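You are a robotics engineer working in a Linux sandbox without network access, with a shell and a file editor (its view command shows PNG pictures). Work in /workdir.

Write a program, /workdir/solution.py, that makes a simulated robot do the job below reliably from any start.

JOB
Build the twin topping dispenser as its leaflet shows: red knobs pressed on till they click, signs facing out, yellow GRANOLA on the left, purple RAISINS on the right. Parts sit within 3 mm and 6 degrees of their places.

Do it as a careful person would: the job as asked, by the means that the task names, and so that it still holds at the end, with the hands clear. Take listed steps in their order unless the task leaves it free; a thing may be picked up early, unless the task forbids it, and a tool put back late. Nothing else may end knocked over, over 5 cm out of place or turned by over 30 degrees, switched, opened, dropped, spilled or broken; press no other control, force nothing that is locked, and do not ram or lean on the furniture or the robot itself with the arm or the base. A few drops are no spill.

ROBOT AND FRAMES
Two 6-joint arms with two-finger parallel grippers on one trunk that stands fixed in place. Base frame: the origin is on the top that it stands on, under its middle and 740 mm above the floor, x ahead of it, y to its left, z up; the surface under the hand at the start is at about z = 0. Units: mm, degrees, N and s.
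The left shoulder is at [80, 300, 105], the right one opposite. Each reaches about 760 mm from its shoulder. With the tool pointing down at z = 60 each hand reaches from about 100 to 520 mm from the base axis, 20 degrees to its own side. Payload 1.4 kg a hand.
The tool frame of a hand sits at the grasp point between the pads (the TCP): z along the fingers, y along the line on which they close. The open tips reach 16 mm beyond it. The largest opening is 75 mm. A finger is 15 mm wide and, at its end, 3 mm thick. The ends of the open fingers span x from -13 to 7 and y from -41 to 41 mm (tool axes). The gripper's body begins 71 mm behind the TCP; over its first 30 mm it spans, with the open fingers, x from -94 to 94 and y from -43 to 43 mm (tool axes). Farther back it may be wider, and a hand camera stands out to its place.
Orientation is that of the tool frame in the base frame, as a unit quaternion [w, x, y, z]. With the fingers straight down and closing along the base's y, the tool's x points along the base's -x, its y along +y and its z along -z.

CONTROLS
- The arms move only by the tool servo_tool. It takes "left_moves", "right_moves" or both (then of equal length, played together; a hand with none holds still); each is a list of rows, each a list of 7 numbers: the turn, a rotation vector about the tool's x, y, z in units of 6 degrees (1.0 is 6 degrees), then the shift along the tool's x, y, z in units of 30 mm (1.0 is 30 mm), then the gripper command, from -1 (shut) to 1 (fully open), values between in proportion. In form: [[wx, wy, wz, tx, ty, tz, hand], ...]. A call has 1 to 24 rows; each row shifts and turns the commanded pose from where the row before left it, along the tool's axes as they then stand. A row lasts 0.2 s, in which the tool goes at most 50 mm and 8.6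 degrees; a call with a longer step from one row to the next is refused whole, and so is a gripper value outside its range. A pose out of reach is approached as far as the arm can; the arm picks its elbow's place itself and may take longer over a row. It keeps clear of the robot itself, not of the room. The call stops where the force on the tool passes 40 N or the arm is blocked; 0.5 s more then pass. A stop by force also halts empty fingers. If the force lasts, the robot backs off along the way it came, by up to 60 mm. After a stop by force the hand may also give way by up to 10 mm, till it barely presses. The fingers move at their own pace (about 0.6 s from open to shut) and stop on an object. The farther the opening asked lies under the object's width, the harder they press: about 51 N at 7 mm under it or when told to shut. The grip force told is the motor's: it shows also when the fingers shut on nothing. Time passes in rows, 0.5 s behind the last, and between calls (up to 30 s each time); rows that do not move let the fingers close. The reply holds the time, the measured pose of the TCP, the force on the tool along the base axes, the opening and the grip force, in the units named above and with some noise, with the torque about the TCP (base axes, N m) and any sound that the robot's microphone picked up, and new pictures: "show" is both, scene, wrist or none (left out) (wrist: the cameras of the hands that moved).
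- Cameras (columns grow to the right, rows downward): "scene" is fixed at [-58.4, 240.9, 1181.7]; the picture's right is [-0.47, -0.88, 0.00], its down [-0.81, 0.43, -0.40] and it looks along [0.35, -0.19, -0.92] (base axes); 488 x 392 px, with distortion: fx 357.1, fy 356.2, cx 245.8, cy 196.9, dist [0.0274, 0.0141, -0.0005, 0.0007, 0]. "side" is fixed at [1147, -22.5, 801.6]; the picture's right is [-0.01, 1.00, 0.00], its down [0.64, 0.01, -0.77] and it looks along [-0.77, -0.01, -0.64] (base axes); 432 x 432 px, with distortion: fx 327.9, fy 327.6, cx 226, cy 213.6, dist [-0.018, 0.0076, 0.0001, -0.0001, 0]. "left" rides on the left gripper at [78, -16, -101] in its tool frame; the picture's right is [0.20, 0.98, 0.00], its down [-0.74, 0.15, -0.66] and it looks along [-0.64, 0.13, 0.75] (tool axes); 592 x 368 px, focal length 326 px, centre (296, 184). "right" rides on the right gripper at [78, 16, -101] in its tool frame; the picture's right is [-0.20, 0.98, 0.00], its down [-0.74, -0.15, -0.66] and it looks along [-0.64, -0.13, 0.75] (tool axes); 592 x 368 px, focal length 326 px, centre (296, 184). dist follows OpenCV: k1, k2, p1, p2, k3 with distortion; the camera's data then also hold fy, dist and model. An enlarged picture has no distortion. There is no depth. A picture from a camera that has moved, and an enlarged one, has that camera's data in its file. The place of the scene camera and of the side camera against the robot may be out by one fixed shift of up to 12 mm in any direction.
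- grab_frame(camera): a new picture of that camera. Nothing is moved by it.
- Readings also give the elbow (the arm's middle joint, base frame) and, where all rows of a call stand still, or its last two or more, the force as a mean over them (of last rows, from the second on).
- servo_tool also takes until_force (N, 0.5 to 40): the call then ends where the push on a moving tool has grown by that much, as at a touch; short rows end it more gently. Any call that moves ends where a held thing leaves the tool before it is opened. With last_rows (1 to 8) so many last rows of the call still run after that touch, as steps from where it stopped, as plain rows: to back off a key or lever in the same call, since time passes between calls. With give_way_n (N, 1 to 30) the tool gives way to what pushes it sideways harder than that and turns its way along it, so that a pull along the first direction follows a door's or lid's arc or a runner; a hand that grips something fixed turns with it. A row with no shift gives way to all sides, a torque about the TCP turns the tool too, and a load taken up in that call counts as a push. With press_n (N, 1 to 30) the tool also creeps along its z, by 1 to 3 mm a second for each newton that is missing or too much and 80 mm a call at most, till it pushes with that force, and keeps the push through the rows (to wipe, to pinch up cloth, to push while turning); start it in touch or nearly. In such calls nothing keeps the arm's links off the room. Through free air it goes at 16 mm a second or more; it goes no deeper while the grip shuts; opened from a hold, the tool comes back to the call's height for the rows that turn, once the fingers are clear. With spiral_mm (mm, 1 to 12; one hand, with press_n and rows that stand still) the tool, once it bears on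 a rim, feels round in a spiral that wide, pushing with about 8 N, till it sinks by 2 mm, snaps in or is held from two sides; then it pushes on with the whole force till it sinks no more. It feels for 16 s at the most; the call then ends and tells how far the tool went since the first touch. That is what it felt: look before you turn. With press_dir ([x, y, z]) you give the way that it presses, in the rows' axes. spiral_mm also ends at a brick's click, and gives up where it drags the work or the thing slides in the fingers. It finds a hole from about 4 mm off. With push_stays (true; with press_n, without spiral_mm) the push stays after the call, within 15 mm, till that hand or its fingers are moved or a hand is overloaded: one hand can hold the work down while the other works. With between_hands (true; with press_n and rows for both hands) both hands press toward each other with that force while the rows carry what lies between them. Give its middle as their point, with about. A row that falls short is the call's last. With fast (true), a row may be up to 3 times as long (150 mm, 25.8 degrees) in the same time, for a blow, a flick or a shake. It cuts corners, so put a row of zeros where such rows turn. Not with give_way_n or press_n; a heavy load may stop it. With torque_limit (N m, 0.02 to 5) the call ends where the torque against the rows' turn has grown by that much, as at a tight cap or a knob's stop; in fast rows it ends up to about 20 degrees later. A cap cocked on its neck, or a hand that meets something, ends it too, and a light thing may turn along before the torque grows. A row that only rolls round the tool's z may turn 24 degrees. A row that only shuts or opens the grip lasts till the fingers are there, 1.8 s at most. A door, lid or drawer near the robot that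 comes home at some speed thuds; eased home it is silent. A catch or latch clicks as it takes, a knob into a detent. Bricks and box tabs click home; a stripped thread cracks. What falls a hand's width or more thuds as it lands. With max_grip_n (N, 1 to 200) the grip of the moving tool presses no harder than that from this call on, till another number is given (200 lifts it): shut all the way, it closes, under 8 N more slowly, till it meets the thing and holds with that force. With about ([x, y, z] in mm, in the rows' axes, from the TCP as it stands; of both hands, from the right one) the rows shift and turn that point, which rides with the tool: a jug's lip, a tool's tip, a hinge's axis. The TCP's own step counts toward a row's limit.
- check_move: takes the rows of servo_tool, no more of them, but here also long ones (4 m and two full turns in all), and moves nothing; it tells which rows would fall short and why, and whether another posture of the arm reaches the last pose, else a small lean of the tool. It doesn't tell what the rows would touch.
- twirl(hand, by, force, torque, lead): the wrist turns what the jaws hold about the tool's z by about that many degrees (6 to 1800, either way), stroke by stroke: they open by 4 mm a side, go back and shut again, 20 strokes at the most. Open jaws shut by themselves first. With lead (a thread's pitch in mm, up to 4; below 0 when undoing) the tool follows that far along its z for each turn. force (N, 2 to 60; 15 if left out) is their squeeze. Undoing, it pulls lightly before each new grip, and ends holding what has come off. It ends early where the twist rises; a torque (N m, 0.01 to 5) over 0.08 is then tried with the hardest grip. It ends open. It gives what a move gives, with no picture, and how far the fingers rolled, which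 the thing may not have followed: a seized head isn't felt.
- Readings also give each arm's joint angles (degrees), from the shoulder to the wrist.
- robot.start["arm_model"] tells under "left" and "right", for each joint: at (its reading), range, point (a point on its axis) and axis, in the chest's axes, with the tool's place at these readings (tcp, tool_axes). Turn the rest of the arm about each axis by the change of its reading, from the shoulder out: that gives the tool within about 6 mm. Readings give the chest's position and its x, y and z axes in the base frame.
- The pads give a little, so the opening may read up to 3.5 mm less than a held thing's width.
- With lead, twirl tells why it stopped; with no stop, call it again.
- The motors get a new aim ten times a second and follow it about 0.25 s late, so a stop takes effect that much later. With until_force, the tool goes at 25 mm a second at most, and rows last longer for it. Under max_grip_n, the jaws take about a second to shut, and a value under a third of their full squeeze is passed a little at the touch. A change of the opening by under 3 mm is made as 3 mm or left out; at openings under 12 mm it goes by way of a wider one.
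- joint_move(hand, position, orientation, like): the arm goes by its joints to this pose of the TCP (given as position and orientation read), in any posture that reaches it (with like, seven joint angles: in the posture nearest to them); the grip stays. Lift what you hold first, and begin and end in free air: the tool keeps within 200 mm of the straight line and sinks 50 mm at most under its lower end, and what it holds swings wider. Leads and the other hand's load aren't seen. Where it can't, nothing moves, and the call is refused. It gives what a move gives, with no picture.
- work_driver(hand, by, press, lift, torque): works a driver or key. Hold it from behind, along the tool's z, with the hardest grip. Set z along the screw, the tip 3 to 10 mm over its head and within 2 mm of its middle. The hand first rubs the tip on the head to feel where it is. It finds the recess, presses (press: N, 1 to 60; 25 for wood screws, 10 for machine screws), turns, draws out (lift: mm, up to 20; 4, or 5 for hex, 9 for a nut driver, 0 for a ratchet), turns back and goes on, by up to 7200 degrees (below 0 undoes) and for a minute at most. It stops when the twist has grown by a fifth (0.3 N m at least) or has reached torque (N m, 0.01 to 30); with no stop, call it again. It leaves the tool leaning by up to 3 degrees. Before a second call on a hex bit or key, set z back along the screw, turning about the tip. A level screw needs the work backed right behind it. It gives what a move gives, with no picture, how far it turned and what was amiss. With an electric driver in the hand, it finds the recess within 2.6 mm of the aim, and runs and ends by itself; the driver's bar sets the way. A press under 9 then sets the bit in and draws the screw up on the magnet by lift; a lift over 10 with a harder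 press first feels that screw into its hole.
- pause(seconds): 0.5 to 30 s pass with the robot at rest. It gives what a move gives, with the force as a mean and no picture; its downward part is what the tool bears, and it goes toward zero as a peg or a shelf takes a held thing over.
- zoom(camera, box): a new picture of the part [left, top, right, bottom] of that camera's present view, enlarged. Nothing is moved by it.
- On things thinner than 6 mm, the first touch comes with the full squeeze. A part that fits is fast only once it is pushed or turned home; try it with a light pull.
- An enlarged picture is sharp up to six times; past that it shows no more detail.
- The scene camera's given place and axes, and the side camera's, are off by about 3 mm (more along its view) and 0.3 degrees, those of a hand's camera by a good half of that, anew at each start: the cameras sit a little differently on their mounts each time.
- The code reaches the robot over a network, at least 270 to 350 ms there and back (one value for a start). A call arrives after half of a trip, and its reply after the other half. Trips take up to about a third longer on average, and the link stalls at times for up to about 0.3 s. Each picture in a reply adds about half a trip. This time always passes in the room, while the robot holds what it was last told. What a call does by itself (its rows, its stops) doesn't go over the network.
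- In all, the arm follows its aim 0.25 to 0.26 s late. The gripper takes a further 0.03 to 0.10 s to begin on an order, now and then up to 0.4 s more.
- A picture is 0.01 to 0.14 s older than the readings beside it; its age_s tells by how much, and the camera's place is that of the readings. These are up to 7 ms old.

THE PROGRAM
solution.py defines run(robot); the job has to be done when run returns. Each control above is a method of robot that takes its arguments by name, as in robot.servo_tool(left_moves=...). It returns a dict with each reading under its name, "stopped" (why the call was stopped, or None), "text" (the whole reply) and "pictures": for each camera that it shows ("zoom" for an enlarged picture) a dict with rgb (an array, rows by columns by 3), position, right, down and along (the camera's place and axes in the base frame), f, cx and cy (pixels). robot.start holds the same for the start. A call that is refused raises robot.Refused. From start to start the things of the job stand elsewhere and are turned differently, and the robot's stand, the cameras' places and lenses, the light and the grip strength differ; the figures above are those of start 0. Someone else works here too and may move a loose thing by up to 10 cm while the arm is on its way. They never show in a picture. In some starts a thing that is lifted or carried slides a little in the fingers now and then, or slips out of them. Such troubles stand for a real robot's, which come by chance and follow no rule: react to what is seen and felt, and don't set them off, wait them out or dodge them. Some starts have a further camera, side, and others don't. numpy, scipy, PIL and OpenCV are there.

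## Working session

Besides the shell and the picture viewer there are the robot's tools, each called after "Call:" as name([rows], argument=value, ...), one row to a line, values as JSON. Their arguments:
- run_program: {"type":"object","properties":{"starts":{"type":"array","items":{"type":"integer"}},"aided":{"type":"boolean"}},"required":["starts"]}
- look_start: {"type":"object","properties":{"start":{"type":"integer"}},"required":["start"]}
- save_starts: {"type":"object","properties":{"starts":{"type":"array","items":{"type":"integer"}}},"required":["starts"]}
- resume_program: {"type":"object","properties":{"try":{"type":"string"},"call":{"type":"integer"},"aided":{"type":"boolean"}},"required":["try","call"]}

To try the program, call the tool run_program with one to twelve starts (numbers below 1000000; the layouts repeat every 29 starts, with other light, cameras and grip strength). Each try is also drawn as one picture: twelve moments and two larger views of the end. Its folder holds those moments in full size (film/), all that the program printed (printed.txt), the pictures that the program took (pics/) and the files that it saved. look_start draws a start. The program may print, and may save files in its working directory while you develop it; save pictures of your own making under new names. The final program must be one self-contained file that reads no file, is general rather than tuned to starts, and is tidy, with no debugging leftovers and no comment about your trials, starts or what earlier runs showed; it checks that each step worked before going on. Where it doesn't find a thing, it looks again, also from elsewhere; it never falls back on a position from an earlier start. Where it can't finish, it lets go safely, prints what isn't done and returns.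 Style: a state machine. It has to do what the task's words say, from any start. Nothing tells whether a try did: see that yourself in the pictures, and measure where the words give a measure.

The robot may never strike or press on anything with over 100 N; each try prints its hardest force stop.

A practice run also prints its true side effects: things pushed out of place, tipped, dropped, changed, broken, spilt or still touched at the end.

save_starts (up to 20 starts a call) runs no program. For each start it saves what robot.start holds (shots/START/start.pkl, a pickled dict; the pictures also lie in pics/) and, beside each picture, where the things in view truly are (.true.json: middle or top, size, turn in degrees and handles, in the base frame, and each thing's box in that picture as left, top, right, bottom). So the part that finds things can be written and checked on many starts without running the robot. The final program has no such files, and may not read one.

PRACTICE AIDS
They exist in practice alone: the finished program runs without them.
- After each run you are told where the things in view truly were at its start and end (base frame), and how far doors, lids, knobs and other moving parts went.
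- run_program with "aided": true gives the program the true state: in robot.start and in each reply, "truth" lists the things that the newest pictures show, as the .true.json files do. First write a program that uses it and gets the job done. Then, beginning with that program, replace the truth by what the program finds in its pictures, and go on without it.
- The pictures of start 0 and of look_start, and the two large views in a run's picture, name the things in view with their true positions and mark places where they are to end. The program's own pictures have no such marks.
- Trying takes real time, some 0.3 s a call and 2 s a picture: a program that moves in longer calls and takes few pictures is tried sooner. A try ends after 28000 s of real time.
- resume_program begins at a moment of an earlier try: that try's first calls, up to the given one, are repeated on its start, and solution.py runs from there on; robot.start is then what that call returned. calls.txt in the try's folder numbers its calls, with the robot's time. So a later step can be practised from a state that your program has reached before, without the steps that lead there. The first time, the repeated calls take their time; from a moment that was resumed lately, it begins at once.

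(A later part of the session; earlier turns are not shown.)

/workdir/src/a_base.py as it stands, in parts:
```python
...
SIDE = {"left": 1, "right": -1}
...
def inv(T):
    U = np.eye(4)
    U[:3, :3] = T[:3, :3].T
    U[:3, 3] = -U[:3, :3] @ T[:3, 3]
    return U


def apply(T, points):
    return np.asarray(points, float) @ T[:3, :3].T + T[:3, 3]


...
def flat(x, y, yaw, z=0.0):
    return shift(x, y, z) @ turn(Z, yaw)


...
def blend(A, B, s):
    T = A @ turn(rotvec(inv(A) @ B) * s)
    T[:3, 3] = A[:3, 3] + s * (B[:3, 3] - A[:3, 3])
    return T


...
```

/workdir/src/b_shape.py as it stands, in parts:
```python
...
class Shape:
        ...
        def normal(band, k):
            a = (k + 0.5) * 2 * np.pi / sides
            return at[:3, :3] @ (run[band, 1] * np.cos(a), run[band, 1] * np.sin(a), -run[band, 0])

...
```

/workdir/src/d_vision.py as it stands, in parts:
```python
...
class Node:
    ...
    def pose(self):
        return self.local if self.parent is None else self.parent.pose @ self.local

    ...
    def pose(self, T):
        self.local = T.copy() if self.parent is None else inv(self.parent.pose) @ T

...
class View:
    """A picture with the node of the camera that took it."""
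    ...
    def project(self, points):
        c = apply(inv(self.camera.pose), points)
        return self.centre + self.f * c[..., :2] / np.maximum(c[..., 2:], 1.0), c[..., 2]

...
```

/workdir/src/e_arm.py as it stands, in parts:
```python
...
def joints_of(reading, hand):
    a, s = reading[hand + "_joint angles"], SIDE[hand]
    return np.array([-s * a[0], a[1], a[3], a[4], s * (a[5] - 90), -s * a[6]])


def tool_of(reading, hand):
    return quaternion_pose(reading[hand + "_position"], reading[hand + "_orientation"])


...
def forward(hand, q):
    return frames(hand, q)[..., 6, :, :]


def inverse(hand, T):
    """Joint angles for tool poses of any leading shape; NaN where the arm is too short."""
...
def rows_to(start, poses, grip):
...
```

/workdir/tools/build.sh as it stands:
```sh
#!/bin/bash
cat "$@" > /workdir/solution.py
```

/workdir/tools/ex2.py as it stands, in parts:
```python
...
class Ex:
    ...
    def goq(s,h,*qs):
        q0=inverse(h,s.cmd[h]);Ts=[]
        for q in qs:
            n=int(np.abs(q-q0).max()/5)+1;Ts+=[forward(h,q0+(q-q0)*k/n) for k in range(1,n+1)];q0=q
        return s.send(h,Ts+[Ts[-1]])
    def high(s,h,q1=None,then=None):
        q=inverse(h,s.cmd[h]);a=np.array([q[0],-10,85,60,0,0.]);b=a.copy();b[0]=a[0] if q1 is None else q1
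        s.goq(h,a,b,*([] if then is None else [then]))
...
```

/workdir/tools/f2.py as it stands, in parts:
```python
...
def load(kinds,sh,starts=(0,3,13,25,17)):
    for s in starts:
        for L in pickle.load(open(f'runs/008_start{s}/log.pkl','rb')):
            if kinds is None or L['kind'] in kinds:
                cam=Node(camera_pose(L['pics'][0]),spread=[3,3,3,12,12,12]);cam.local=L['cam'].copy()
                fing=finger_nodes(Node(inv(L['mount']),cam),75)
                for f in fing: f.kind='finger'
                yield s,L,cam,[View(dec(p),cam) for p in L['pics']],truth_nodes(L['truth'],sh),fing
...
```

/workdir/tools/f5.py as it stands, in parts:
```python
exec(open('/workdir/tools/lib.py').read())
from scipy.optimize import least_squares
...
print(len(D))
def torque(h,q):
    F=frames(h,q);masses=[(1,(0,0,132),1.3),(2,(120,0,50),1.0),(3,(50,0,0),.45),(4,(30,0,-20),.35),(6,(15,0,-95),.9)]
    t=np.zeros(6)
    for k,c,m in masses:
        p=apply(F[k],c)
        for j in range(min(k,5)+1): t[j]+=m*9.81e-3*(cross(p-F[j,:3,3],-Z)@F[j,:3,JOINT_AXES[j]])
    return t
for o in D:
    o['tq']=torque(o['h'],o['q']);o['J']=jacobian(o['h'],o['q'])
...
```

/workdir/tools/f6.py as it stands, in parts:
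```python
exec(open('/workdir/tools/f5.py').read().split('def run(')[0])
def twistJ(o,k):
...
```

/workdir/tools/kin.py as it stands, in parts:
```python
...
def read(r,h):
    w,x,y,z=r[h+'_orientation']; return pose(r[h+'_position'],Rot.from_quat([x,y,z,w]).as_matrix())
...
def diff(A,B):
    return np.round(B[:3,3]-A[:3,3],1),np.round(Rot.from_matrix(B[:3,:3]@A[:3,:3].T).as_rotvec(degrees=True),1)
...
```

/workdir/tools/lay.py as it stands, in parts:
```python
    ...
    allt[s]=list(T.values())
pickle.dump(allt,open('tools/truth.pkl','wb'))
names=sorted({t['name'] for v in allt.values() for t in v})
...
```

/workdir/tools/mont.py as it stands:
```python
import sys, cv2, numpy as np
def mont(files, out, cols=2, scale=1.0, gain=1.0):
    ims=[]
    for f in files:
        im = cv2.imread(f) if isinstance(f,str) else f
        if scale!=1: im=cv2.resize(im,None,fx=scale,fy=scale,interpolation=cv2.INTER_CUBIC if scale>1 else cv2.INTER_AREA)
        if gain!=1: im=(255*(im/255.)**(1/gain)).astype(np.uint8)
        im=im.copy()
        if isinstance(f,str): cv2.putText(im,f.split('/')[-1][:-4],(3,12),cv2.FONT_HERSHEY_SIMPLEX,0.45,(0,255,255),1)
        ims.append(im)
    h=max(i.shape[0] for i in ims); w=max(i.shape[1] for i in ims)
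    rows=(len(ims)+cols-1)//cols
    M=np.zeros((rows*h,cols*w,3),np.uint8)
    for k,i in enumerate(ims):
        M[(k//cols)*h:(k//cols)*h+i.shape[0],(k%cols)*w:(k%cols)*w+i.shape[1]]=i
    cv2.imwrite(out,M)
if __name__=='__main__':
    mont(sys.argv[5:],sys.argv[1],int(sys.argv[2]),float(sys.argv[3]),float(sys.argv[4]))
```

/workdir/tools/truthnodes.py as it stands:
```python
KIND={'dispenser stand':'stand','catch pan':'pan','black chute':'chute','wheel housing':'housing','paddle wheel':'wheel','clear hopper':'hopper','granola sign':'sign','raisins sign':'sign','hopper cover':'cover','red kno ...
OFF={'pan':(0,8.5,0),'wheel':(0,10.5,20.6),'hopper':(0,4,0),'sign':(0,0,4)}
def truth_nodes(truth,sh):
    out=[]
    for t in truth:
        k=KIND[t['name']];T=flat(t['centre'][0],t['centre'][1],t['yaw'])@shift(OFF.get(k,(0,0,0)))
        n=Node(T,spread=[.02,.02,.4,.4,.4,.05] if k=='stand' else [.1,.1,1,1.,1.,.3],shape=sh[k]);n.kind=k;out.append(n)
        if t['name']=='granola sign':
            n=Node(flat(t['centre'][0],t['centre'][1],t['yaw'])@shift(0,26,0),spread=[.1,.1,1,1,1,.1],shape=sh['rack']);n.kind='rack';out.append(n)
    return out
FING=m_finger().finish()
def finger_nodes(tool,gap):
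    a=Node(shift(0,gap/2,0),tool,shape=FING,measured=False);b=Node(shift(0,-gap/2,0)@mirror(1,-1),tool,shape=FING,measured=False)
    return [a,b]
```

```bash
cd /workdir
cat > tools/plan_view.py <<'E'
exec(open('/workdir/tools/lib.py').read())
TR=pickle.load(open('tools/truth.pkl','rb'))
ims=[]
col=dict(stand=(90,90,90),pan=(0,180,0),chute=(0,0,0),housing=(200,160,160),wheel=(0,130,255),hopper=(255,150,0),sign=(200,0,200),cover=(60,60,60),knob=(0,0,255))
for s in map(int,sys.argv[1:]):
    k=.36;im=np.full((int(800*k),int(1450*k),3),255,np.uint8)
    px=lambda p:(int((650-p[1])*k),int((740-p[0])*k))
    for y in (300,-300): cv2.circle(im,px((60,y)),14,(0,0,0),2)
    for t in TR[s]:
        kd=KIND[t['name']];T=flat(*t['centre'][:2],t['yaw']);a,b=dict(stand=(130,78),pan=(40,62),chute=(25,25),housing=(29,29),wheel=(23,42),hopper=(48,52),sign=(30,8),cover=(48,48),knob=(18,18))[kd]
        P=[px(p) for p in apply(T,[(-a,-b,0),(a,-b,0),(a,b,0),(-a,b,0)])]
        cv2.polylines(im,[np.array(P)],True,col[kd],1)
        if kd in('stand','pan','hopper','wheel','housing'): cv2.line(im,P[0],P[1],col[kd],3)
    cv2.putText(im,str(s),(3,14),0,.5,(0,0,0));cv2.rectangle(im,(0,0),im.shape[1::-1],(0,0,0));ims.append(im)
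mont(ims,'v/a.png',3)
E
python tools/plan_view.py 1 3 9 12 14 15 16 17 22 24 2 7
```

```text
(no output)
```

View /workdir/v/a.png

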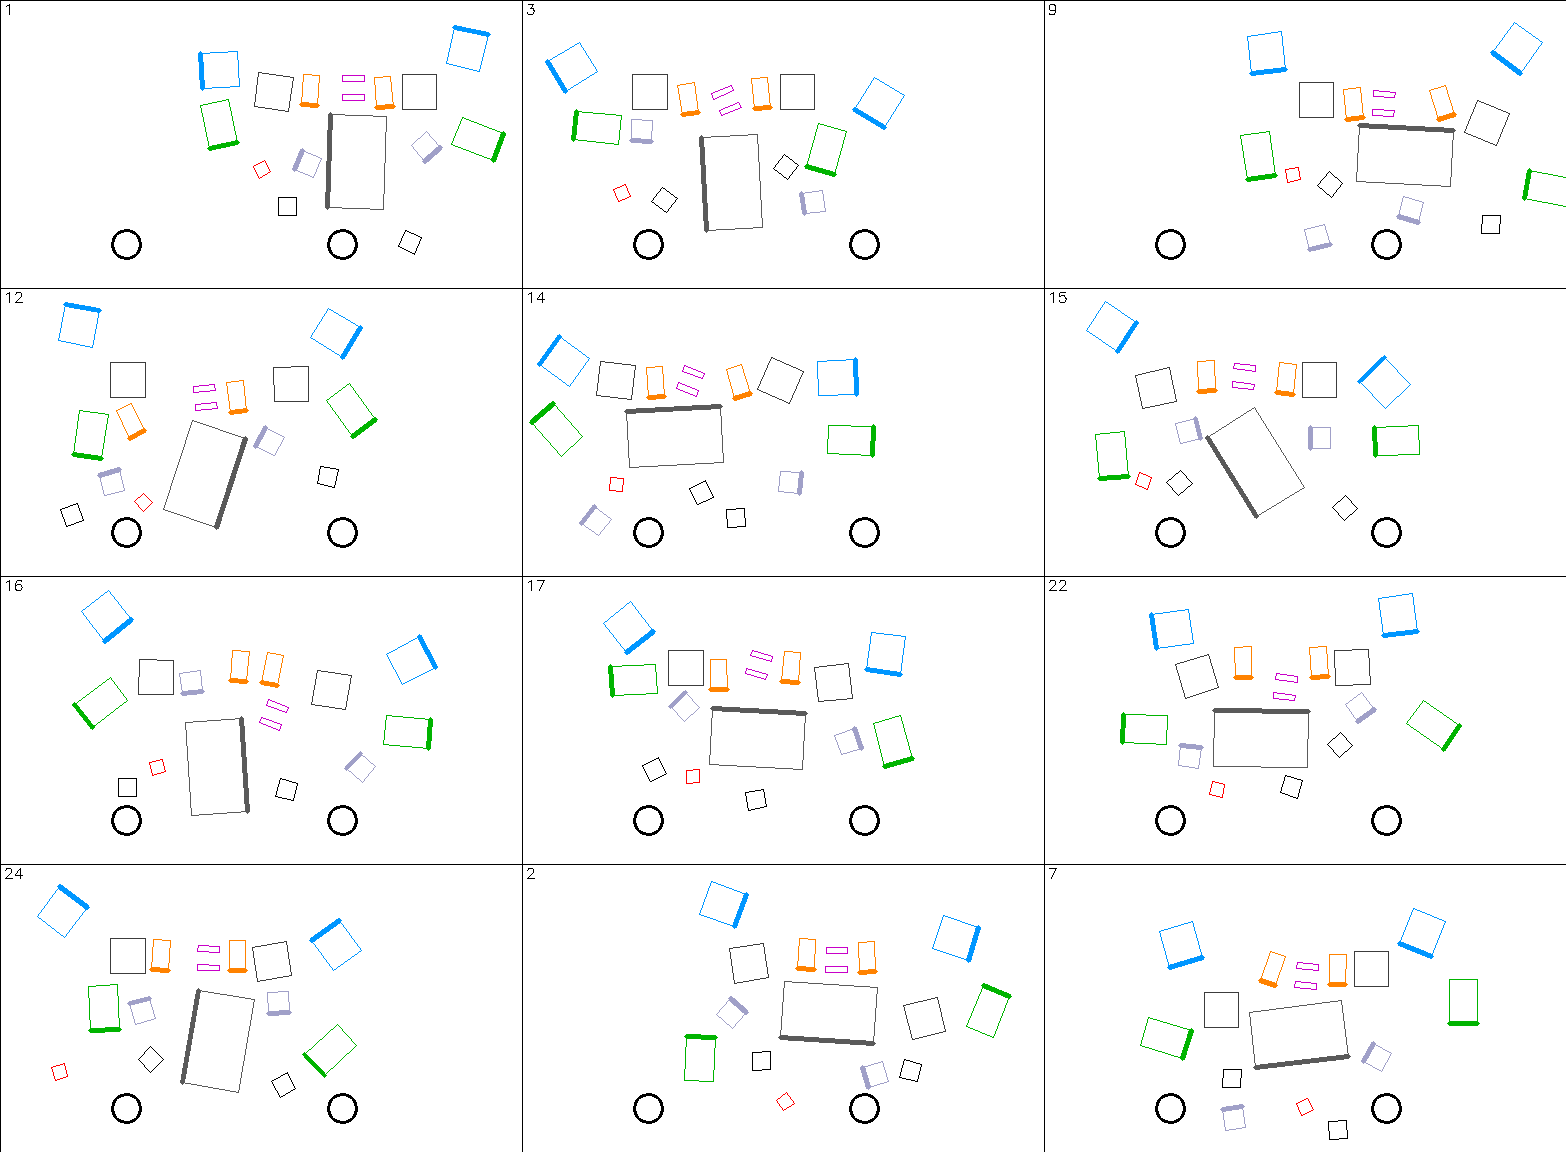

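```bash
cd /workdir; python tools/mont.py v/b.png 3 1.2 1.3 shots/9/pics/000_side.png shots/17/pics/000_side.png shots/12/pics/000_side.png shots/9/pics/000_scene.png shots/17/pics/000_scene.png shots/12/pics/000_scene.png; ls runs/003_start0/pics | head -40 | tr '\n' ' '
```

```text
000_left.json 000_left.png 000_right.json 000_right.png 000_scene.json 000_scene.png 000_side.json 000_side.png 001_zoom.json 001_zoom.png 002_zoom.json 002_zoom.png 003_zoom.json 003_zoom.png 004_zoom.json 004_zoom.png 005_zoom.json 005_zoom.png 006_zoom.json 006_zoom.png 007_zoom.json 007_zoom.png 008_zoom.json 008_zoom.png 009_zoom.json 009_zoom.png 010_zoom.json 010_zoom.png 011_zoom.json 011_zoom.png 013_zoom.json 013_zoom.png 014_zoom.json 014_zoom.png 
```

View /workdir/v/b.png

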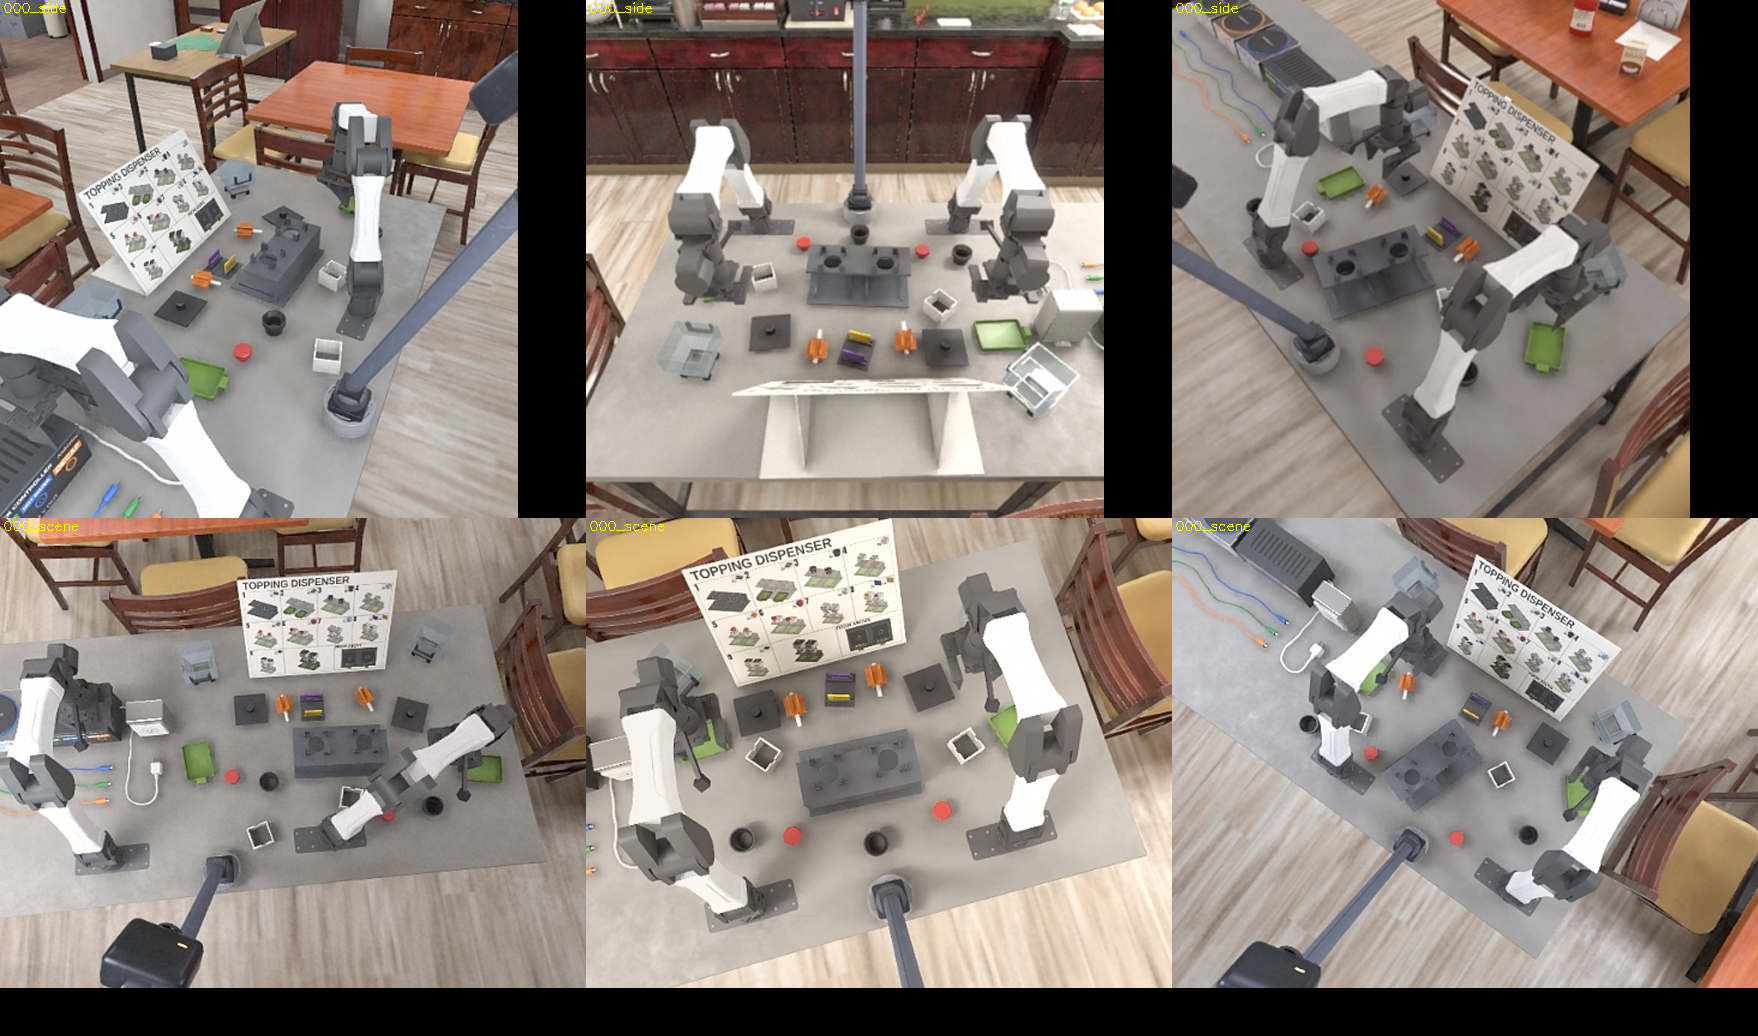

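```bash
cd /workdir; R=runs/006_start0; python tools/mont.py v/a.png 4 0.8 1.5 $R/grip{1,2,3,4,5}.png $R/gript{1,3,5}.png $R/grips{1,2,3,4}.png; python - <<'E'
import pickle
S=pickle.load(open('/workdir/runs/006_start0/shots.pkl','rb'))
print({k:type(v) for k,v in S['grip1'].items()} if isinstance(S['grip1'],dict) else [type(x) for x in S['grip1']])
E
grep -n "grip" runs/006_start0/solution.py | tail -12
```

```text
{'position': <class 'numpy.ndarray'>, 'right': <class 'numpy.ndarray'>, 'down': <class 'numpy.ndarray'>, 'along': <class 'numpy.ndarray'>, 'f': <class 'float'>, 'cx': <class 'float'>, 'cy': <class 'float'>, 'age_s': <class 'float'>, 'rgb': <class 'numpy.ndarray'>, 'cam': <class 'str'>, 'r': <class 'dict'>}
14:def rows_between(A,B,grip,step=30,turn=6):
21:        out.append(list(Rot.from_matrix(D[:3,:3]).as_rotvec(degrees=True)/6)+list(D[:3,3]/30)+[grip]);P=Q
68:        s.robot=robot;s.r=robot.start;s.cmd={h:read(s.r,h) for h in SIDE};s.grip={h:1 for h in SIDE};s.shots={}
72:            rows+=rows_between(s.cmd[h],T,s.grip[h],40,8);s.cmd[h]=T
145:        e.grip['right']=g
150:        e.shot('side',f'grip{k}',(T@[0,0,-80,1])[:3],140)
151:        e.shot('side',f'gript{k}',(T@[0,0,-20,1])[:3],60)
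152:        e.shot('scene',f'grips{k}',(T@[0,0,-80,1])[:3],140)
153:        e.shot('right',f'gripw{k}')
```

View /workdir/v/a.png

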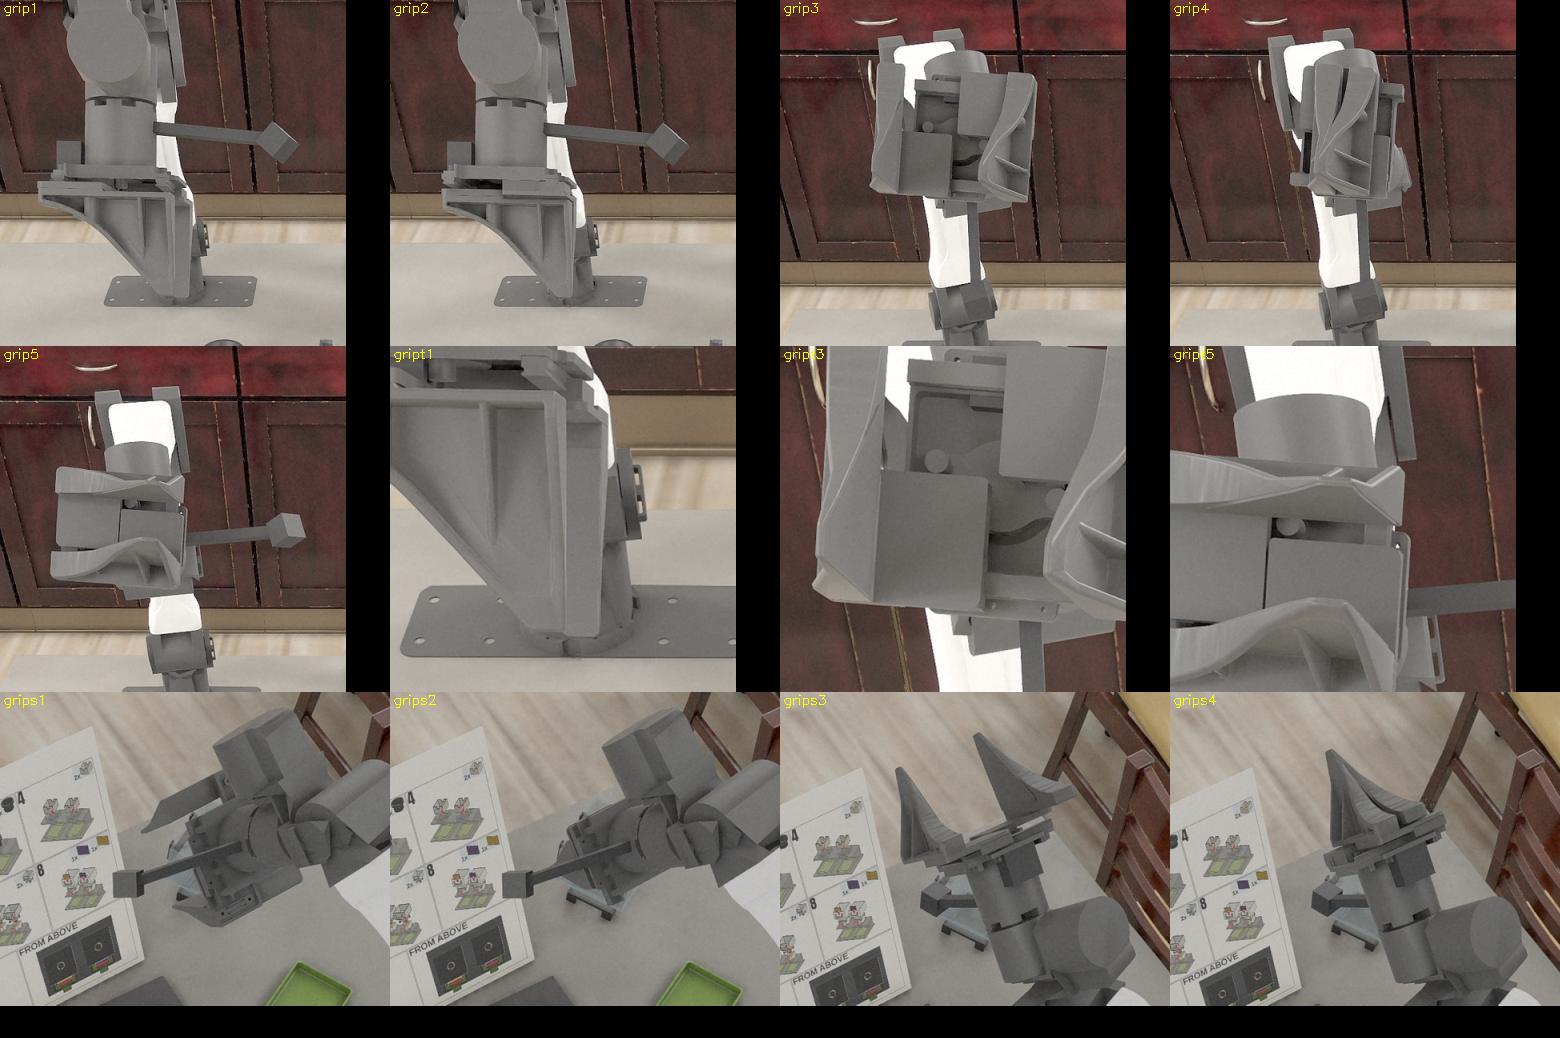

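```bash
cd /workdir; cat > /tmp/g.py <<'E'
exec(open('/workdir/tools/lib.py').read())
S=pickle.load(open('runs/006_start0/shots.pkl','rb'))
ims=[]
def rectify(name,plane,off,ur,vr,k=2.6):
    p=S[name];v=View(p);T=tool_of(p['r'],'right')
    U,V=np.meshgrid(np.arange(*ur,1/k),np.arange(*vr,1/k))
    P=np.stack([U,np.full_like(U,off),V],-1) if plane=='xz' else np.stack([np.full_like(U,off),U,V],-1) if plane=='yz' else np.stack([U,V,np.full_like(U,off)],-1)
    px,_=v.project(apply(T,P));im=cv2.remap(v.rgb[:,:,::-1],px.astype(np.float32),None,cv2.INTER_CUBIC);im=(255*(im/255.)**(1/1.6)).astype(np.uint8)
    for a in range(-300,300,20):
        x=int((a-ur[0])*k);y=int((a-vr[0])*k)
        if 0<=x<im.shape[1]: im[::4,x]=(0,255,255);cv2.putText(im,str(a),(x,10),0,.33,(0,255,255))
        if 0<=y<im.shape[0]: im[y,::4]=(0,255,255);cv2.putText(im,str(a),(0,y),0,.33,(0,255,255))
    print(name,apply(inv(T),v.camera.pose[:3,3]),p['r']['right_finger_gap']);return im
ims=[rectify('grip2','xz',0,(-120,110),(-200,30)),rectify('grips3','yz',-44,(-115,115),(-200,30)),rectify('grip3','xy',-65,(-130,100),(-115,115))]
mont(ims,'v/a.png',3)
E
python /tmp/g.py
```

```text
grip2 [173.4  812.24  65.76] 0.0
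grips3 [-874.59  431.29   19.27] 74.8
grip3 [188.87 172.57 704.08] 74.8
```

View /workdir/v/a.png

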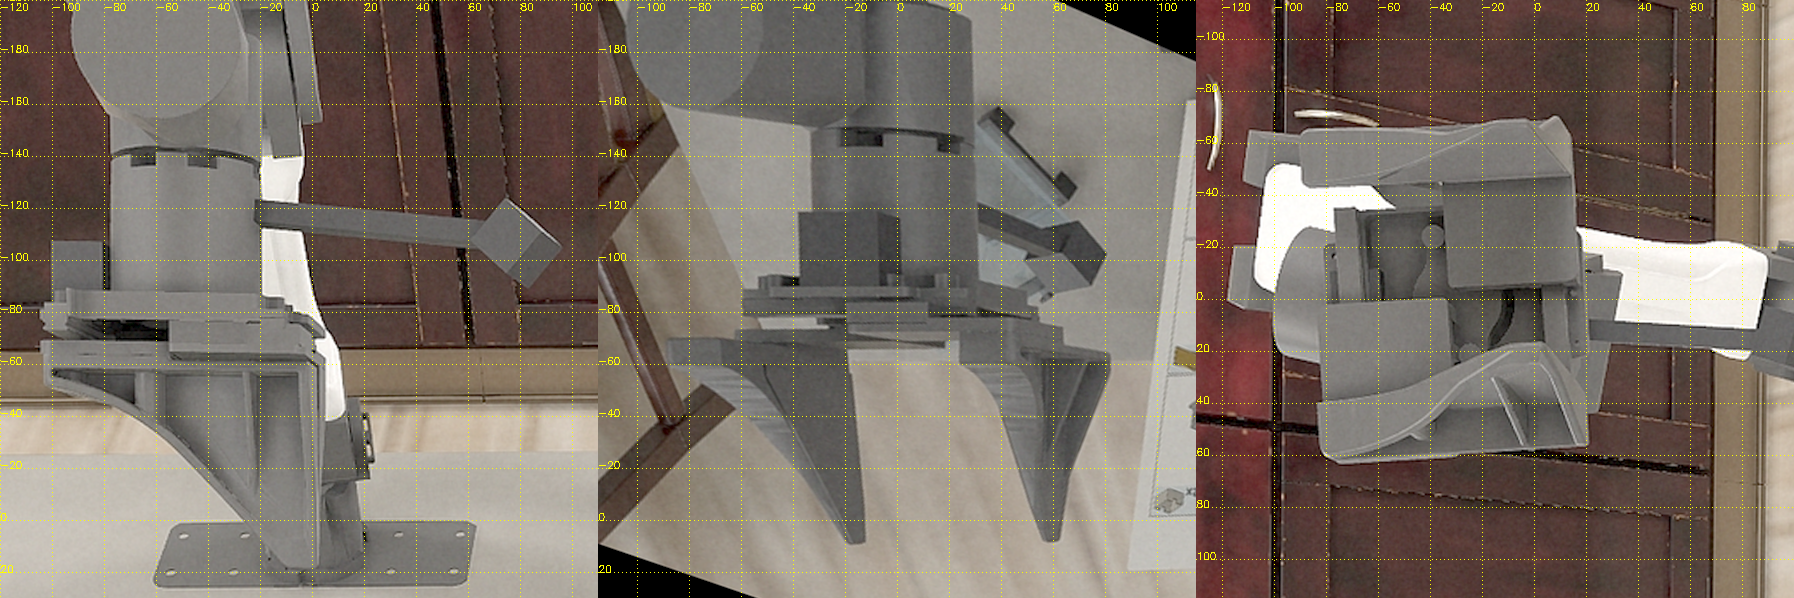

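```bash
cd /workdir
cat > tools/e6.py <<'E'
def run(robot):
    e=Ex(robot);rng=np.random.default_rng(1);log=[]
    for h in SIDE: e.high(h,0)
    q0={h:None for h in SIDE}
    for base in ([0,-10,85,60,0,0],[10,25,110,60,20,40],[-20,-20,60,50,-30,-60]):
        q={h:np.array(base,float)*[SIDE[h],1,1,1,1,1] for h in SIDE}
        for h in SIDE: e.goq(h,q[h])
        for k in range(40):
            rows={}
            for h in SIDE:
                q[h]=q[h]+rng.normal(size=6)*rng.choice([.15,.4,1.2])*[1,1,1,1.5,1.5,1.5]
                T=forward(h,q[h]);rows[h+'_moves']=rows_to(e.cmd[h],[blend(e.cmd[h],T,.5),T],1);e.cmd[h]=T
            r=robot.servo_tool(**rows)
            r2=robot.pause(seconds=2) if k%4==0 else r
            log.append({h:(q[h].copy(),joints_of(r,h),joints_of(r2,h),inverse(h,tool_of(r,h)),r[h+'_wrist_force'],r['t']) for h in SIDE})
    pickle.dump(log,open('log.pkl','wb'));print(r['text'])
E
tools/build.sh src/{a_base,b_shape,d_vision,e_arm}.py tools/{ex2,e6}.py
```

```text
(no output)
```

Call:
run_program(starts=[0,3,13])

```text
start 0: the program ran to its end; ended at 266 s after 158 calls; force stops 0; side effects: none; picture: runs/009_start0/film.png
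truly, at the start (base frame, mm): dispenser stand middle [334.0, 2.0, 54.0], turned -93.0 degrees; catch pan middle [353.0, 309.0, 11.0], turned -80.0 degrees; black chute middle [279.0, 196.0, 19.0], turned -69.0 degrees; wheel housing middle [104.0, 75.0, 20.0], turned 23.0 degrees; paddle wheel middle [492.0, 72.0, 21.0], turned -90.0 degrees; clear hopper middle [575.0, 398.0, 53.0], turned -156.0 degrees; granola sign middle [458.0, -7.0, 22.0], turned -102.0 degrees; hopper cover middle [485.0, 195.0, 16.0], turned -90.0 degrees; catch pan middle [406.0, -384.0, 11.0], turned -153.0 degrees; black chute middle [239.0, -218.0, 19.0], turned 164.0 degrees; wheel housing middle [323.0, -189.0, 20.0], turned 87.0 degrees; paddle wheel middle [480.0, -104.0, 21.0], turned -87.0 degrees; clear hopper middle [620.0, -384.0, 53.0], turned 120.0 degrees; raisins sign middle [509.0, -19.0, 22.0], turned -102.0 degrees; hopper cover middle [485.0, -215.0, 16.0], turned -90.0 degrees; red knob middle [138.0, 177.0, 15.0], turned 55.0 degrees
truly, at the end (base frame, mm): dispenser stand middle [334.0, 2.0, 54.0], turned -93.0 degrees; catch pan middle [366.0, 284.0, 11.0], turned -86.0 degrees; black chute middle [279.0, 196.0, 19.0], turned -69.0 degrees; wheel housing middle [104.0, 75.0, 20.0], turned 23.0 degrees; paddle wheel middle [492.0, 72.0, 21.0], turned -90.0 degrees; clear hopper middle [575.0, 398.0, 53.0], turned -156.0 degrees; granola sign middle [458.0, -7.0, 22.0], turned -102.0 degrees; hopper cover middle [485.0, 195.0, 16.0], turned -90.0 degrees; catch pan middle [406.0, -384.0, 11.0], turned -153.0 degrees; black chute middle [239.0, -218.0, 19.0], turned 164.0 degrees; wheel housing middle [320.0, -187.0, 20.0], turned 85.0 degrees; paddle wheel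 middle [480.0, -104.0, 21.0], turned -87.0 degrees; clear hopper middle [620.0, -384.0, 53.0], turned 120.0 degrees; raisins sign middle [509.0, -19.0, 22.0], turned -102.0 degrees; hopper cover middle [485.0, -215.0, 16.0], turned -90.0 degrees; red knob middle [138.0, 177.0, 15.0], turned 55.0 degrees
t: 265.6
left_position: [209.8, 116.5, 551.6]
left_orientation: [0.421, -0.043, 0.717, -0.554]
left_wrist_force: [-0.1, 0.1, 0.2]
left_wrist_torque: [0.02, 0.02, 0.02]
left_finger_gap: 75.0
left_grip_force: 0.0
left_joint angles: [26.2, -23.3, 0.0, 57.5, 57.8, 67.0, 55.4]
left_elbow: [-16.0, 337.1, 347.0]
right_position: [266.1, -356.9, 566.2]
right_orientation: [0.57, -0.233, 0.662, -0.427]
right_wrist_force: [1.3, -3.0, 2.3]
right_wrist_torque: [0.01, 0.07, 0.1]
right_finger_gap: 75.0
right_grip_force: 0.1
right_joint angles: [25.7, -23.8, 0.0, 55.4, 57.2, 133.2, -57.1]
right_elbow: [-18.1, -338.0, 346.9]
left joints allow a turn about the tool's z of: [170.0, -60.0]
right joints allow a turn about the tool's z of: [170.0, -60.0]
chest position: [-0.0, -0.2, 105.1]
chest axes: [[1.0, 0.0, 0.0], [0.0, 1.0, 0.0], [0.0, 0.0, 1.0]]

start 3: the program ran to its end; ended at 265 s after 158 calls; force stops 1, the hardest at 42 N; side effects: none; picture: runs/009_start3/film.png
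truly, at the start (base frame, mm): dispenser stand middle [233.0, 67.0, 54.0], turned -177.0 degrees; catch pan middle [385.0, 440.0, 11.0], turned 174.0 degrees; black chute middle [185.0, 254.0, 19.0], turned 143.0 degrees; wheel housing middle [377.0, 317.0, 20.0], turned -92.0 degrees; paddle wheel middle [466.0, 188.0, 21.0], turned -81.0 degrees; clear hopper middle [555.0, 510.0, 53.0], turned -149.0 degrees; granola sign middle [437.0, 72.0, 22.0], turned -67.0 degrees; hopper cover middle [485.0, 295.0, 16.0], turned -90.0 degrees; catch pan middle [326.0, -196.0, 11.0], turned -105.0 degrees; black chute middle [277.0, -83.0, 19.0], turned 52.0 degrees; wheel housing middle [178.0, -160.0, 20.0], turned -173.0 degrees; paddle wheel middle [482.0, -14.0, 21.0], turned -85.0 degrees; clear hopper middle [455.0, -343.0, 53.0], turned -122.0 degrees; raisins sign middle [484.0, 93.0, 22.0], turned -67.0 degrees; hopper cover middle [485.0, -115.0, 16.0], turned -90.0 degrees; red knob middle [203.0, 373.0, 15.0], turned 22.0 degrees
truly, at the end (base frame, mm): dispenser stand middle [233.0, 67.0, 54.0], turned -177.0 degrees; catch pan middle [385.0, 440.0, 11.0], turned 174.0 degrees; black chute middle [185.0, 254.0, 19.0], turned 143.0 degrees; wheel housing middle [388.0, 301.0, 20.0], turned -106.0 degrees; paddle wheel middle [466.0, 188.0, 21.0], turned -81.0 degrees; clear hopper middle [555.0, 510.0, 53.0], turned -149.0 degrees; granola sign middle [437.0, 72.0, 22.0], turned -67.0 degrees; hopper cover middle [485.0, 295.0, 16.0], turned -90.0 degrees; catch pan middle [326.0, -196.0, 11.0], turned -105.0 degrees; black chute middle [277.0, -83.0, 19.0], turned 52.0 degrees; wheel housing middle [178.0, -160.0, 20.0], turned -173.0 degrees; paddle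 wheel middle [482.0, -14.0, 21.0], turned -85.0 degrees; clear hopper middle [481.0, -371.0, 53.0], turned -130.0 degrees; raisins sign middle [484.0, 93.0, 22.0], turned -67.0 degrees; hopper cover middle [485.0, -115.0, 16.0], turned -90.0 degrees; red knob middle [203.0, 373.0, 15.0], turned 22.0 degrees
STOP stopped in row 17 (right hand): the force on the tool passed its limit at 42 N (the readings are from after the stop); the commanded pose is now the measured one
t: 265.0
left_position: [177.6, 112.7, 560.7]
left_orientation: [0.437, -0.009, 0.704, -0.559]
left_wrist_force: [-0.9, 0.3, -1.8]
left_wrist_torque: [0.0, 0.0, 0.0]
left_finger_gap: 75.1
left_grip_force: 0.1
left_joint angles: [41.0, -25.2, 0.0, 55.7, 59.0, 79.7, 52.7]
left_elbow: [-9.9, 361.1, 344.0]
right_position: [244.1, -321.7, 573.8]
right_orientation: [0.614, -0.255, 0.607, -0.435]
right_wrist_force: [1.3, 0.1, 1.6]
right_wrist_torque: [-0.06, 0.01, 0.05]
right_finger_gap: 75.1
right_grip_force: 0.0
right_joint angles: [61.1, -34.6, 0.0, 77.2, 22.2, 162.0, -82.3]
right_elbow: [-3.1, -414.0, 322.0]
left joints allow a turn about the tool's z of: [170.0, -60.0]
right joints allow a turn about the tool's z of: [70.0, -30.0]
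chest position: [0.0, 0.1, 105.0]
chest axes: [[1.0, 0.0, 0.0], [0.0, 1.0, 0.0], [0.0, 0.0, 1.0]]
stops so far: 1, the hardest at 42 N

start 13: the program ran to its end; ended at 260 s after 158 calls; force stops 1, the hardest at 77 N; side effects: none; picture: runs/009_start13/film.png
truly, at the start (base frame, mm): dispenser stand middle [322.0, 51.0, 54.0], turned -88.0 degrees; catch pan middle [153.0, 439.0, 11.0], turned -88.0 degrees; black chute middle [350.0, 290.0, 19.0], turned 20.0 degrees; wheel housing middle [502.0, 277.0, 20.0], turned -152.0 degrees; paddle wheel middle [485.0, 190.0, 21.0], turned -90.0 degrees; clear hopper middle [568.0, 402.0, 53.0], turned -54.0 degrees; granola sign middle [471.0, 111.0, 22.0], turned -87.0 degrees; hopper cover middle [349.0, 416.0, 16.0], turned -98.0 degrees; catch pan middle [128.0, -138.0, 11.0], turned 47.0 degrees; black chute middle [149.0, 189.0, 19.0], turned 165.0 degrees; wheel housing middle [324.0, -169.0, 20.0], turned 52.0 degrees; paddle wheel middle [497.0, 1.0, 21.0], turned -99.0 degrees; clear hopper middle [492.0, -285.0, 53.0], turned 1.0 degrees; raisins sign middle [523.0, 114.0, 22.0], turned -87.0 degrees; hopper cover middle [494.0, -132.0, 16.0], turned -94.0 degrees; red knob middle [248.0, 317.0, 15.0], turned 56.0 degrees
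truly, at the end (base frame, mm): dispenser stand middle [322.0, 51.0, 54.0], turned -88.0 degrees; catch pan middle [153.0, 439.0, 11.0], turned -88.0 degrees; black chute middle [314.0, 291.0, 25.0], turned -1.0 degrees; wheel housing middle [502.0, 277.0, 20.0], turned -152.0 degrees; paddle wheel middle [485.0, 190.0, 21.0], turned -90.0 degrees; clear hopper middle [568.0, 402.0, 53.0], turned -54.0 degrees; granola sign middle [471.0, 111.0, 22.0], turned -87.0 degrees; hopper cover middle [323.0, 443.0, 16.0], turned -99.0 degrees; catch pan middle [128.0, -138.0, 11.0], turned 47.0 degrees; black chute middle [149.0, 189.0, 19.0], turned 165.0 degrees; wheel housing middle [324.0, -169.0, 20.0], turned 52.0 degrees; paddle wheel middle [497.0, 1.0, 21.0], turned -99.0 degrees; clear hopper middle [507.0, -256.0, 48.0], turned 2.0 degrees; raisins sign middle [523.0, 114.0, 22.0], turned -87.0 degrees; hopper cover middle [494.0, -132.0, 16.0], turned -94.0 degrees; red knob middle [248.0, 317.0, 15.0], turned 56.0 degrees
t: 259.5
left_position: [214.1, 118.5, 554.6]
left_orientation: [0.418, -0.048, 0.718, -0.554]
left_wrist_force: [-0.5, -0.1, -1.0]
left_wrist_torque: [-0.02, -0.01, 0.03]
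left_finger_gap: 75.0
left_grip_force: 0.1
left_joint angles: [23.8, -21.7, 0.0, 55.1, 59.0, 64.7, 55.8]
left_elbow: [-11.0, 330.8, 350.0]
right_position: [226.3, -385.4, 551.1]
right_orientation: [0.62, -0.202, 0.639, -0.408]
right_wrist_force: [0.2, 0.7, -3.2]
right_wrist_torque: [0.0, -0.08, -0.02]
right_finger_gap: 75.0
right_grip_force: 0.1
right_joint angles: [-25.6, -37.2, 0.0, 69.7, 51.6, 80.3, -49.9]
right_elbow: [-66.0, -240.1, 315.1]
left joints allow a turn about the tool's z of: [170.0, -60.0]
right joints allow a turn about the tool's z of: [150.0, -60.0]
chest position: [0.1, -0.0, 104.9]
chest axes: [[1.0, 0.0, 0.0], [0.0, 1.0, 0.0], [0.0, 0.0, 1.0]]
stops so far: 1, the hardest at 77 N
```

```bash
cd /workdir; cat > /tmp/g.py <<'E'
exec(open('/workdir/tools/f5.py').read().split("D=[o")[0]+"def torque"+open('/workdir/tools/f5.py').read().split("def torque")[1].split("for o in D:")[0])
print(forward('left',[10,25,110,60,20,40])[:3,3])
import matplotlib;matplotlib.use('Agg');import matplotlib.pyplot as P
fig,ax=P.subplots(2,6,figsize=(18,6))
for s in (0,3,13):
    L=pickle.load(open(f'runs/009_start{s}/log.pkl','rb'))
    for h in SIDE:
        for a,b in ((0,40),(80,120)):
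            if a and s and h=='right': continue
            c=np.array([l[h][0] for l in L[a:b]]);q=np.array([l[h][3] for l in L[a:b]]);q2=np.array([l[h][2]-l[h][1] for l in L[a:b]])
            e=c-q;e0=c[1:]-q[:-1]
            print(s,h[0],a,'mid',(np.percentile(e,90,0)+np.percentile(e,10,0))/2,'half',(np.percentile(e,90,0)-np.percentile(e,10,0))/2,'creep',abs(q2[::4]).mean(0))
            if s==0 and a==0:
                for j in range(6): ax[int(h=='left'),j].plot(e0[:,j],e[1:,j],'.');ax[int(h=='left'),j].grid(True)
print(np.diff([l['left'][5] for l in L[:10]]))
P.tight_layout();P.savefig('v/a.png',dpi=70)
E
python /tmp/g.py
```

```text
[299.18 426.92   9.09]Traceback (most recent call last):
  File "/tmp/g.py", line 3, in <module>
    import matplotlib;matplotlib.use('Agg');import matplotlib.pyplot as P
    ^^^^^^^^^^^^^^^^^
ModuleNotFoundError: No module named 'matplotlib'
```

View /workdir/v/a.png

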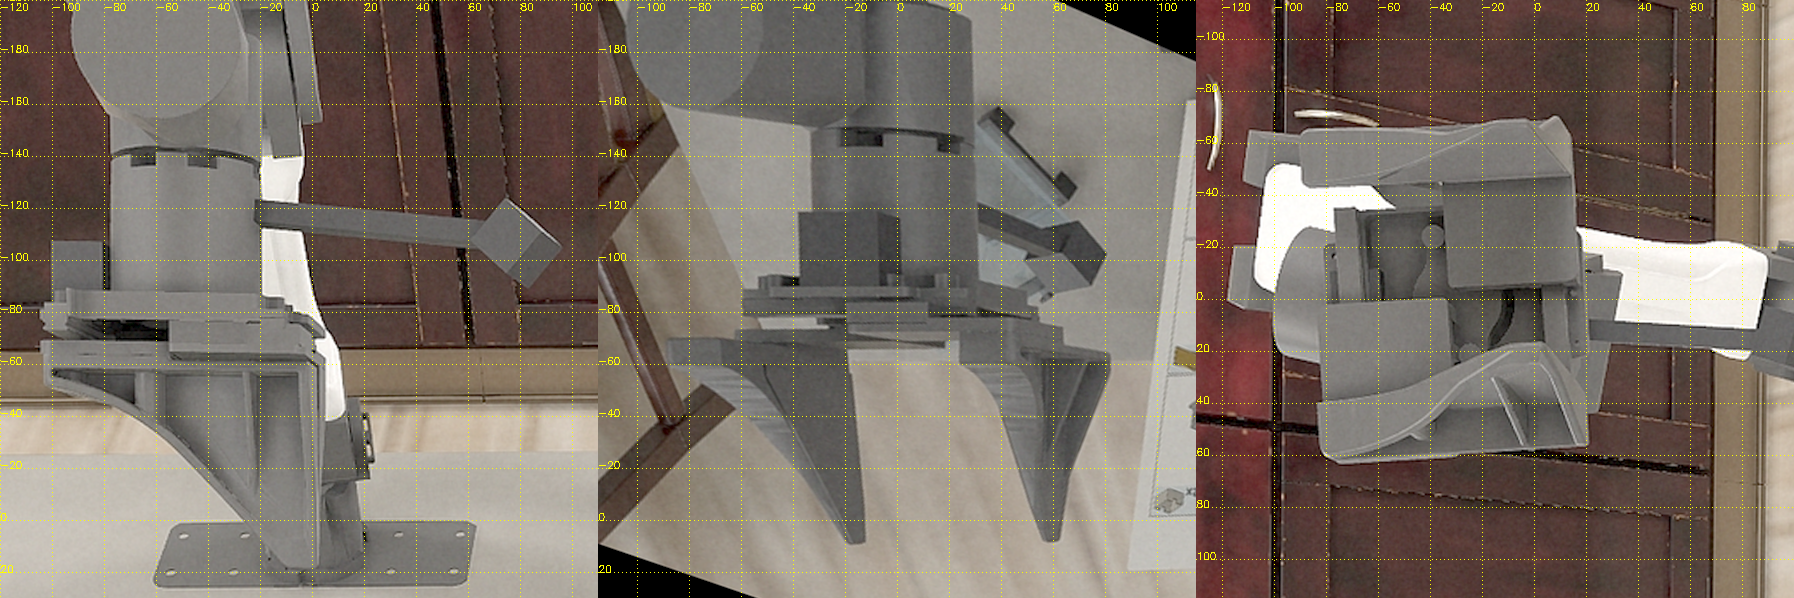

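```bash
cd /workdir; cat > /tmp/g.py <<'E'
exec(open('/workdir/tools/lib.py').read())
ims=[np.full((200,260,3),255,np.uint8) for _ in range(12)]
for s in (0,3,13):
    L=pickle.load(open(f'runs/009_start{s}/log.pkl','rb'))
    for h in SIDE:
        for a,b in ((0,40),(80,120)):
            if a and s and h=='right': continue
            c=np.array([l[h][0] for l in L[a:b]]);q=np.array([l[h][3] for l in L[a:b]]);q2=np.array([l[h][2]-l[h][1] for l in L[a:b]])
            e=c-q;e0=c[1:]-q[:-1]
            print(s,h[0],a,'mid',(np.percentile(e,90,0)+np.percentile(e,10,0))/2,'half',(np.percentile(e,90,0)-np.percentile(e,10,0))/2,'creep',abs(q2[::4]).mean(0))
            if s==0:
                for j in range(6):
                    im=ims[6*(h=='left')+j];im[100,:]=200;im[:,130]=200;im[50,::4]=im[150,::4]=0;im[::4,30]=im[::4,230]=0
                    for x,y in zip(e0[:,j],e[1:,j]): cv2.circle(im,(int(130+50*np.clip(x,-2.5,2.5)),int(100-100*y)),2,(0,0,255) if a else (255,0,0),-1)
print(np.diff([l['left'][5] for l in L[:10]]))
mont(ims,'v/a.png',6)
E
python /tmp/g.py
```

```text
0 l 0 mid [-0.05 -0.09  0.07 -0.06  0.16  0.02] half [0.19 0.2  0.29 0.36 0.32 0.32] creep [0.03 0.01 0.01 0.01 0.02 0.04]
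0 l 80 mid [-0.24  0.01  0.09 -0.01  0.29  0.13] half [0.46 0.29 0.43 0.4  0.49 0.3 ] creep [0.06 0.04 0.05 0.04 0.07 0.02]
0 r 0 mid [-0.14 -0.09  0.03  0.03  0.15 -0.03] half [0.25 0.17 0.29 0.31 0.34 0.23] creep [0.03 0.01 0.01 0.   0.01 0.03]
0 r 80 mid [-0.25  0.01 -0.31  0.28  0.36 -0.03] half [0.58 0.29 0.58 0.42 0.68 0.29] creep [0.05 0.01 0.   0.03 0.03 0.01]
3 l 0 mid [-0.01  0.1  -0.16  0.09  0.01 -0.13] half [0.18 0.21 0.23 0.36 0.31 0.24] creep [0.03 0.01 0.   0.02 0.04 0.02]
3 l 80 mid [ 9.68  1.91  2.39 -1.37 -7.31 -2.61] half [2.96 0.38 0.61 0.53 2.74 0.77] creep [0.06 0.06 0.03 0.04 0.1  0.01]
3 r 0 mid [-0.03 -0.01 -0.12 -0.02  0.06 -0.08] half [0.15 0.16 0.24 0.2  0.23 0.24] creep [0.01 0.   0.01 0.   0.02 0.01]
13 l 0 mid [ 0.02 -0.07 -0.03  0.01 -0.01 -0.04] half [0.19 0.27 0.29 0.34 0.37 0.24] creep [0.06 0.01 0.05 0.02 0.05 0.02]
13 l 80 mid [-3.05 -1.49  2.07 -0.87  2.95  1.  ] half [0.62 0.37 0.7  0.55 0.59 0.42] creep [0.05 0.03 0.02 0.02 0.06 0.02]
13 r 0 mid [-0.09 -0.02 -0.16  0.03  0.07 -0.14] half [0.19 0.18 0.31 0.31 0.27 0.23] creep [0.02 0.   0.01 0.   0.   0.  ]
[4.1 1.2 1.2 1.2 4.  1.2 1.2 1.2 4. ]
```

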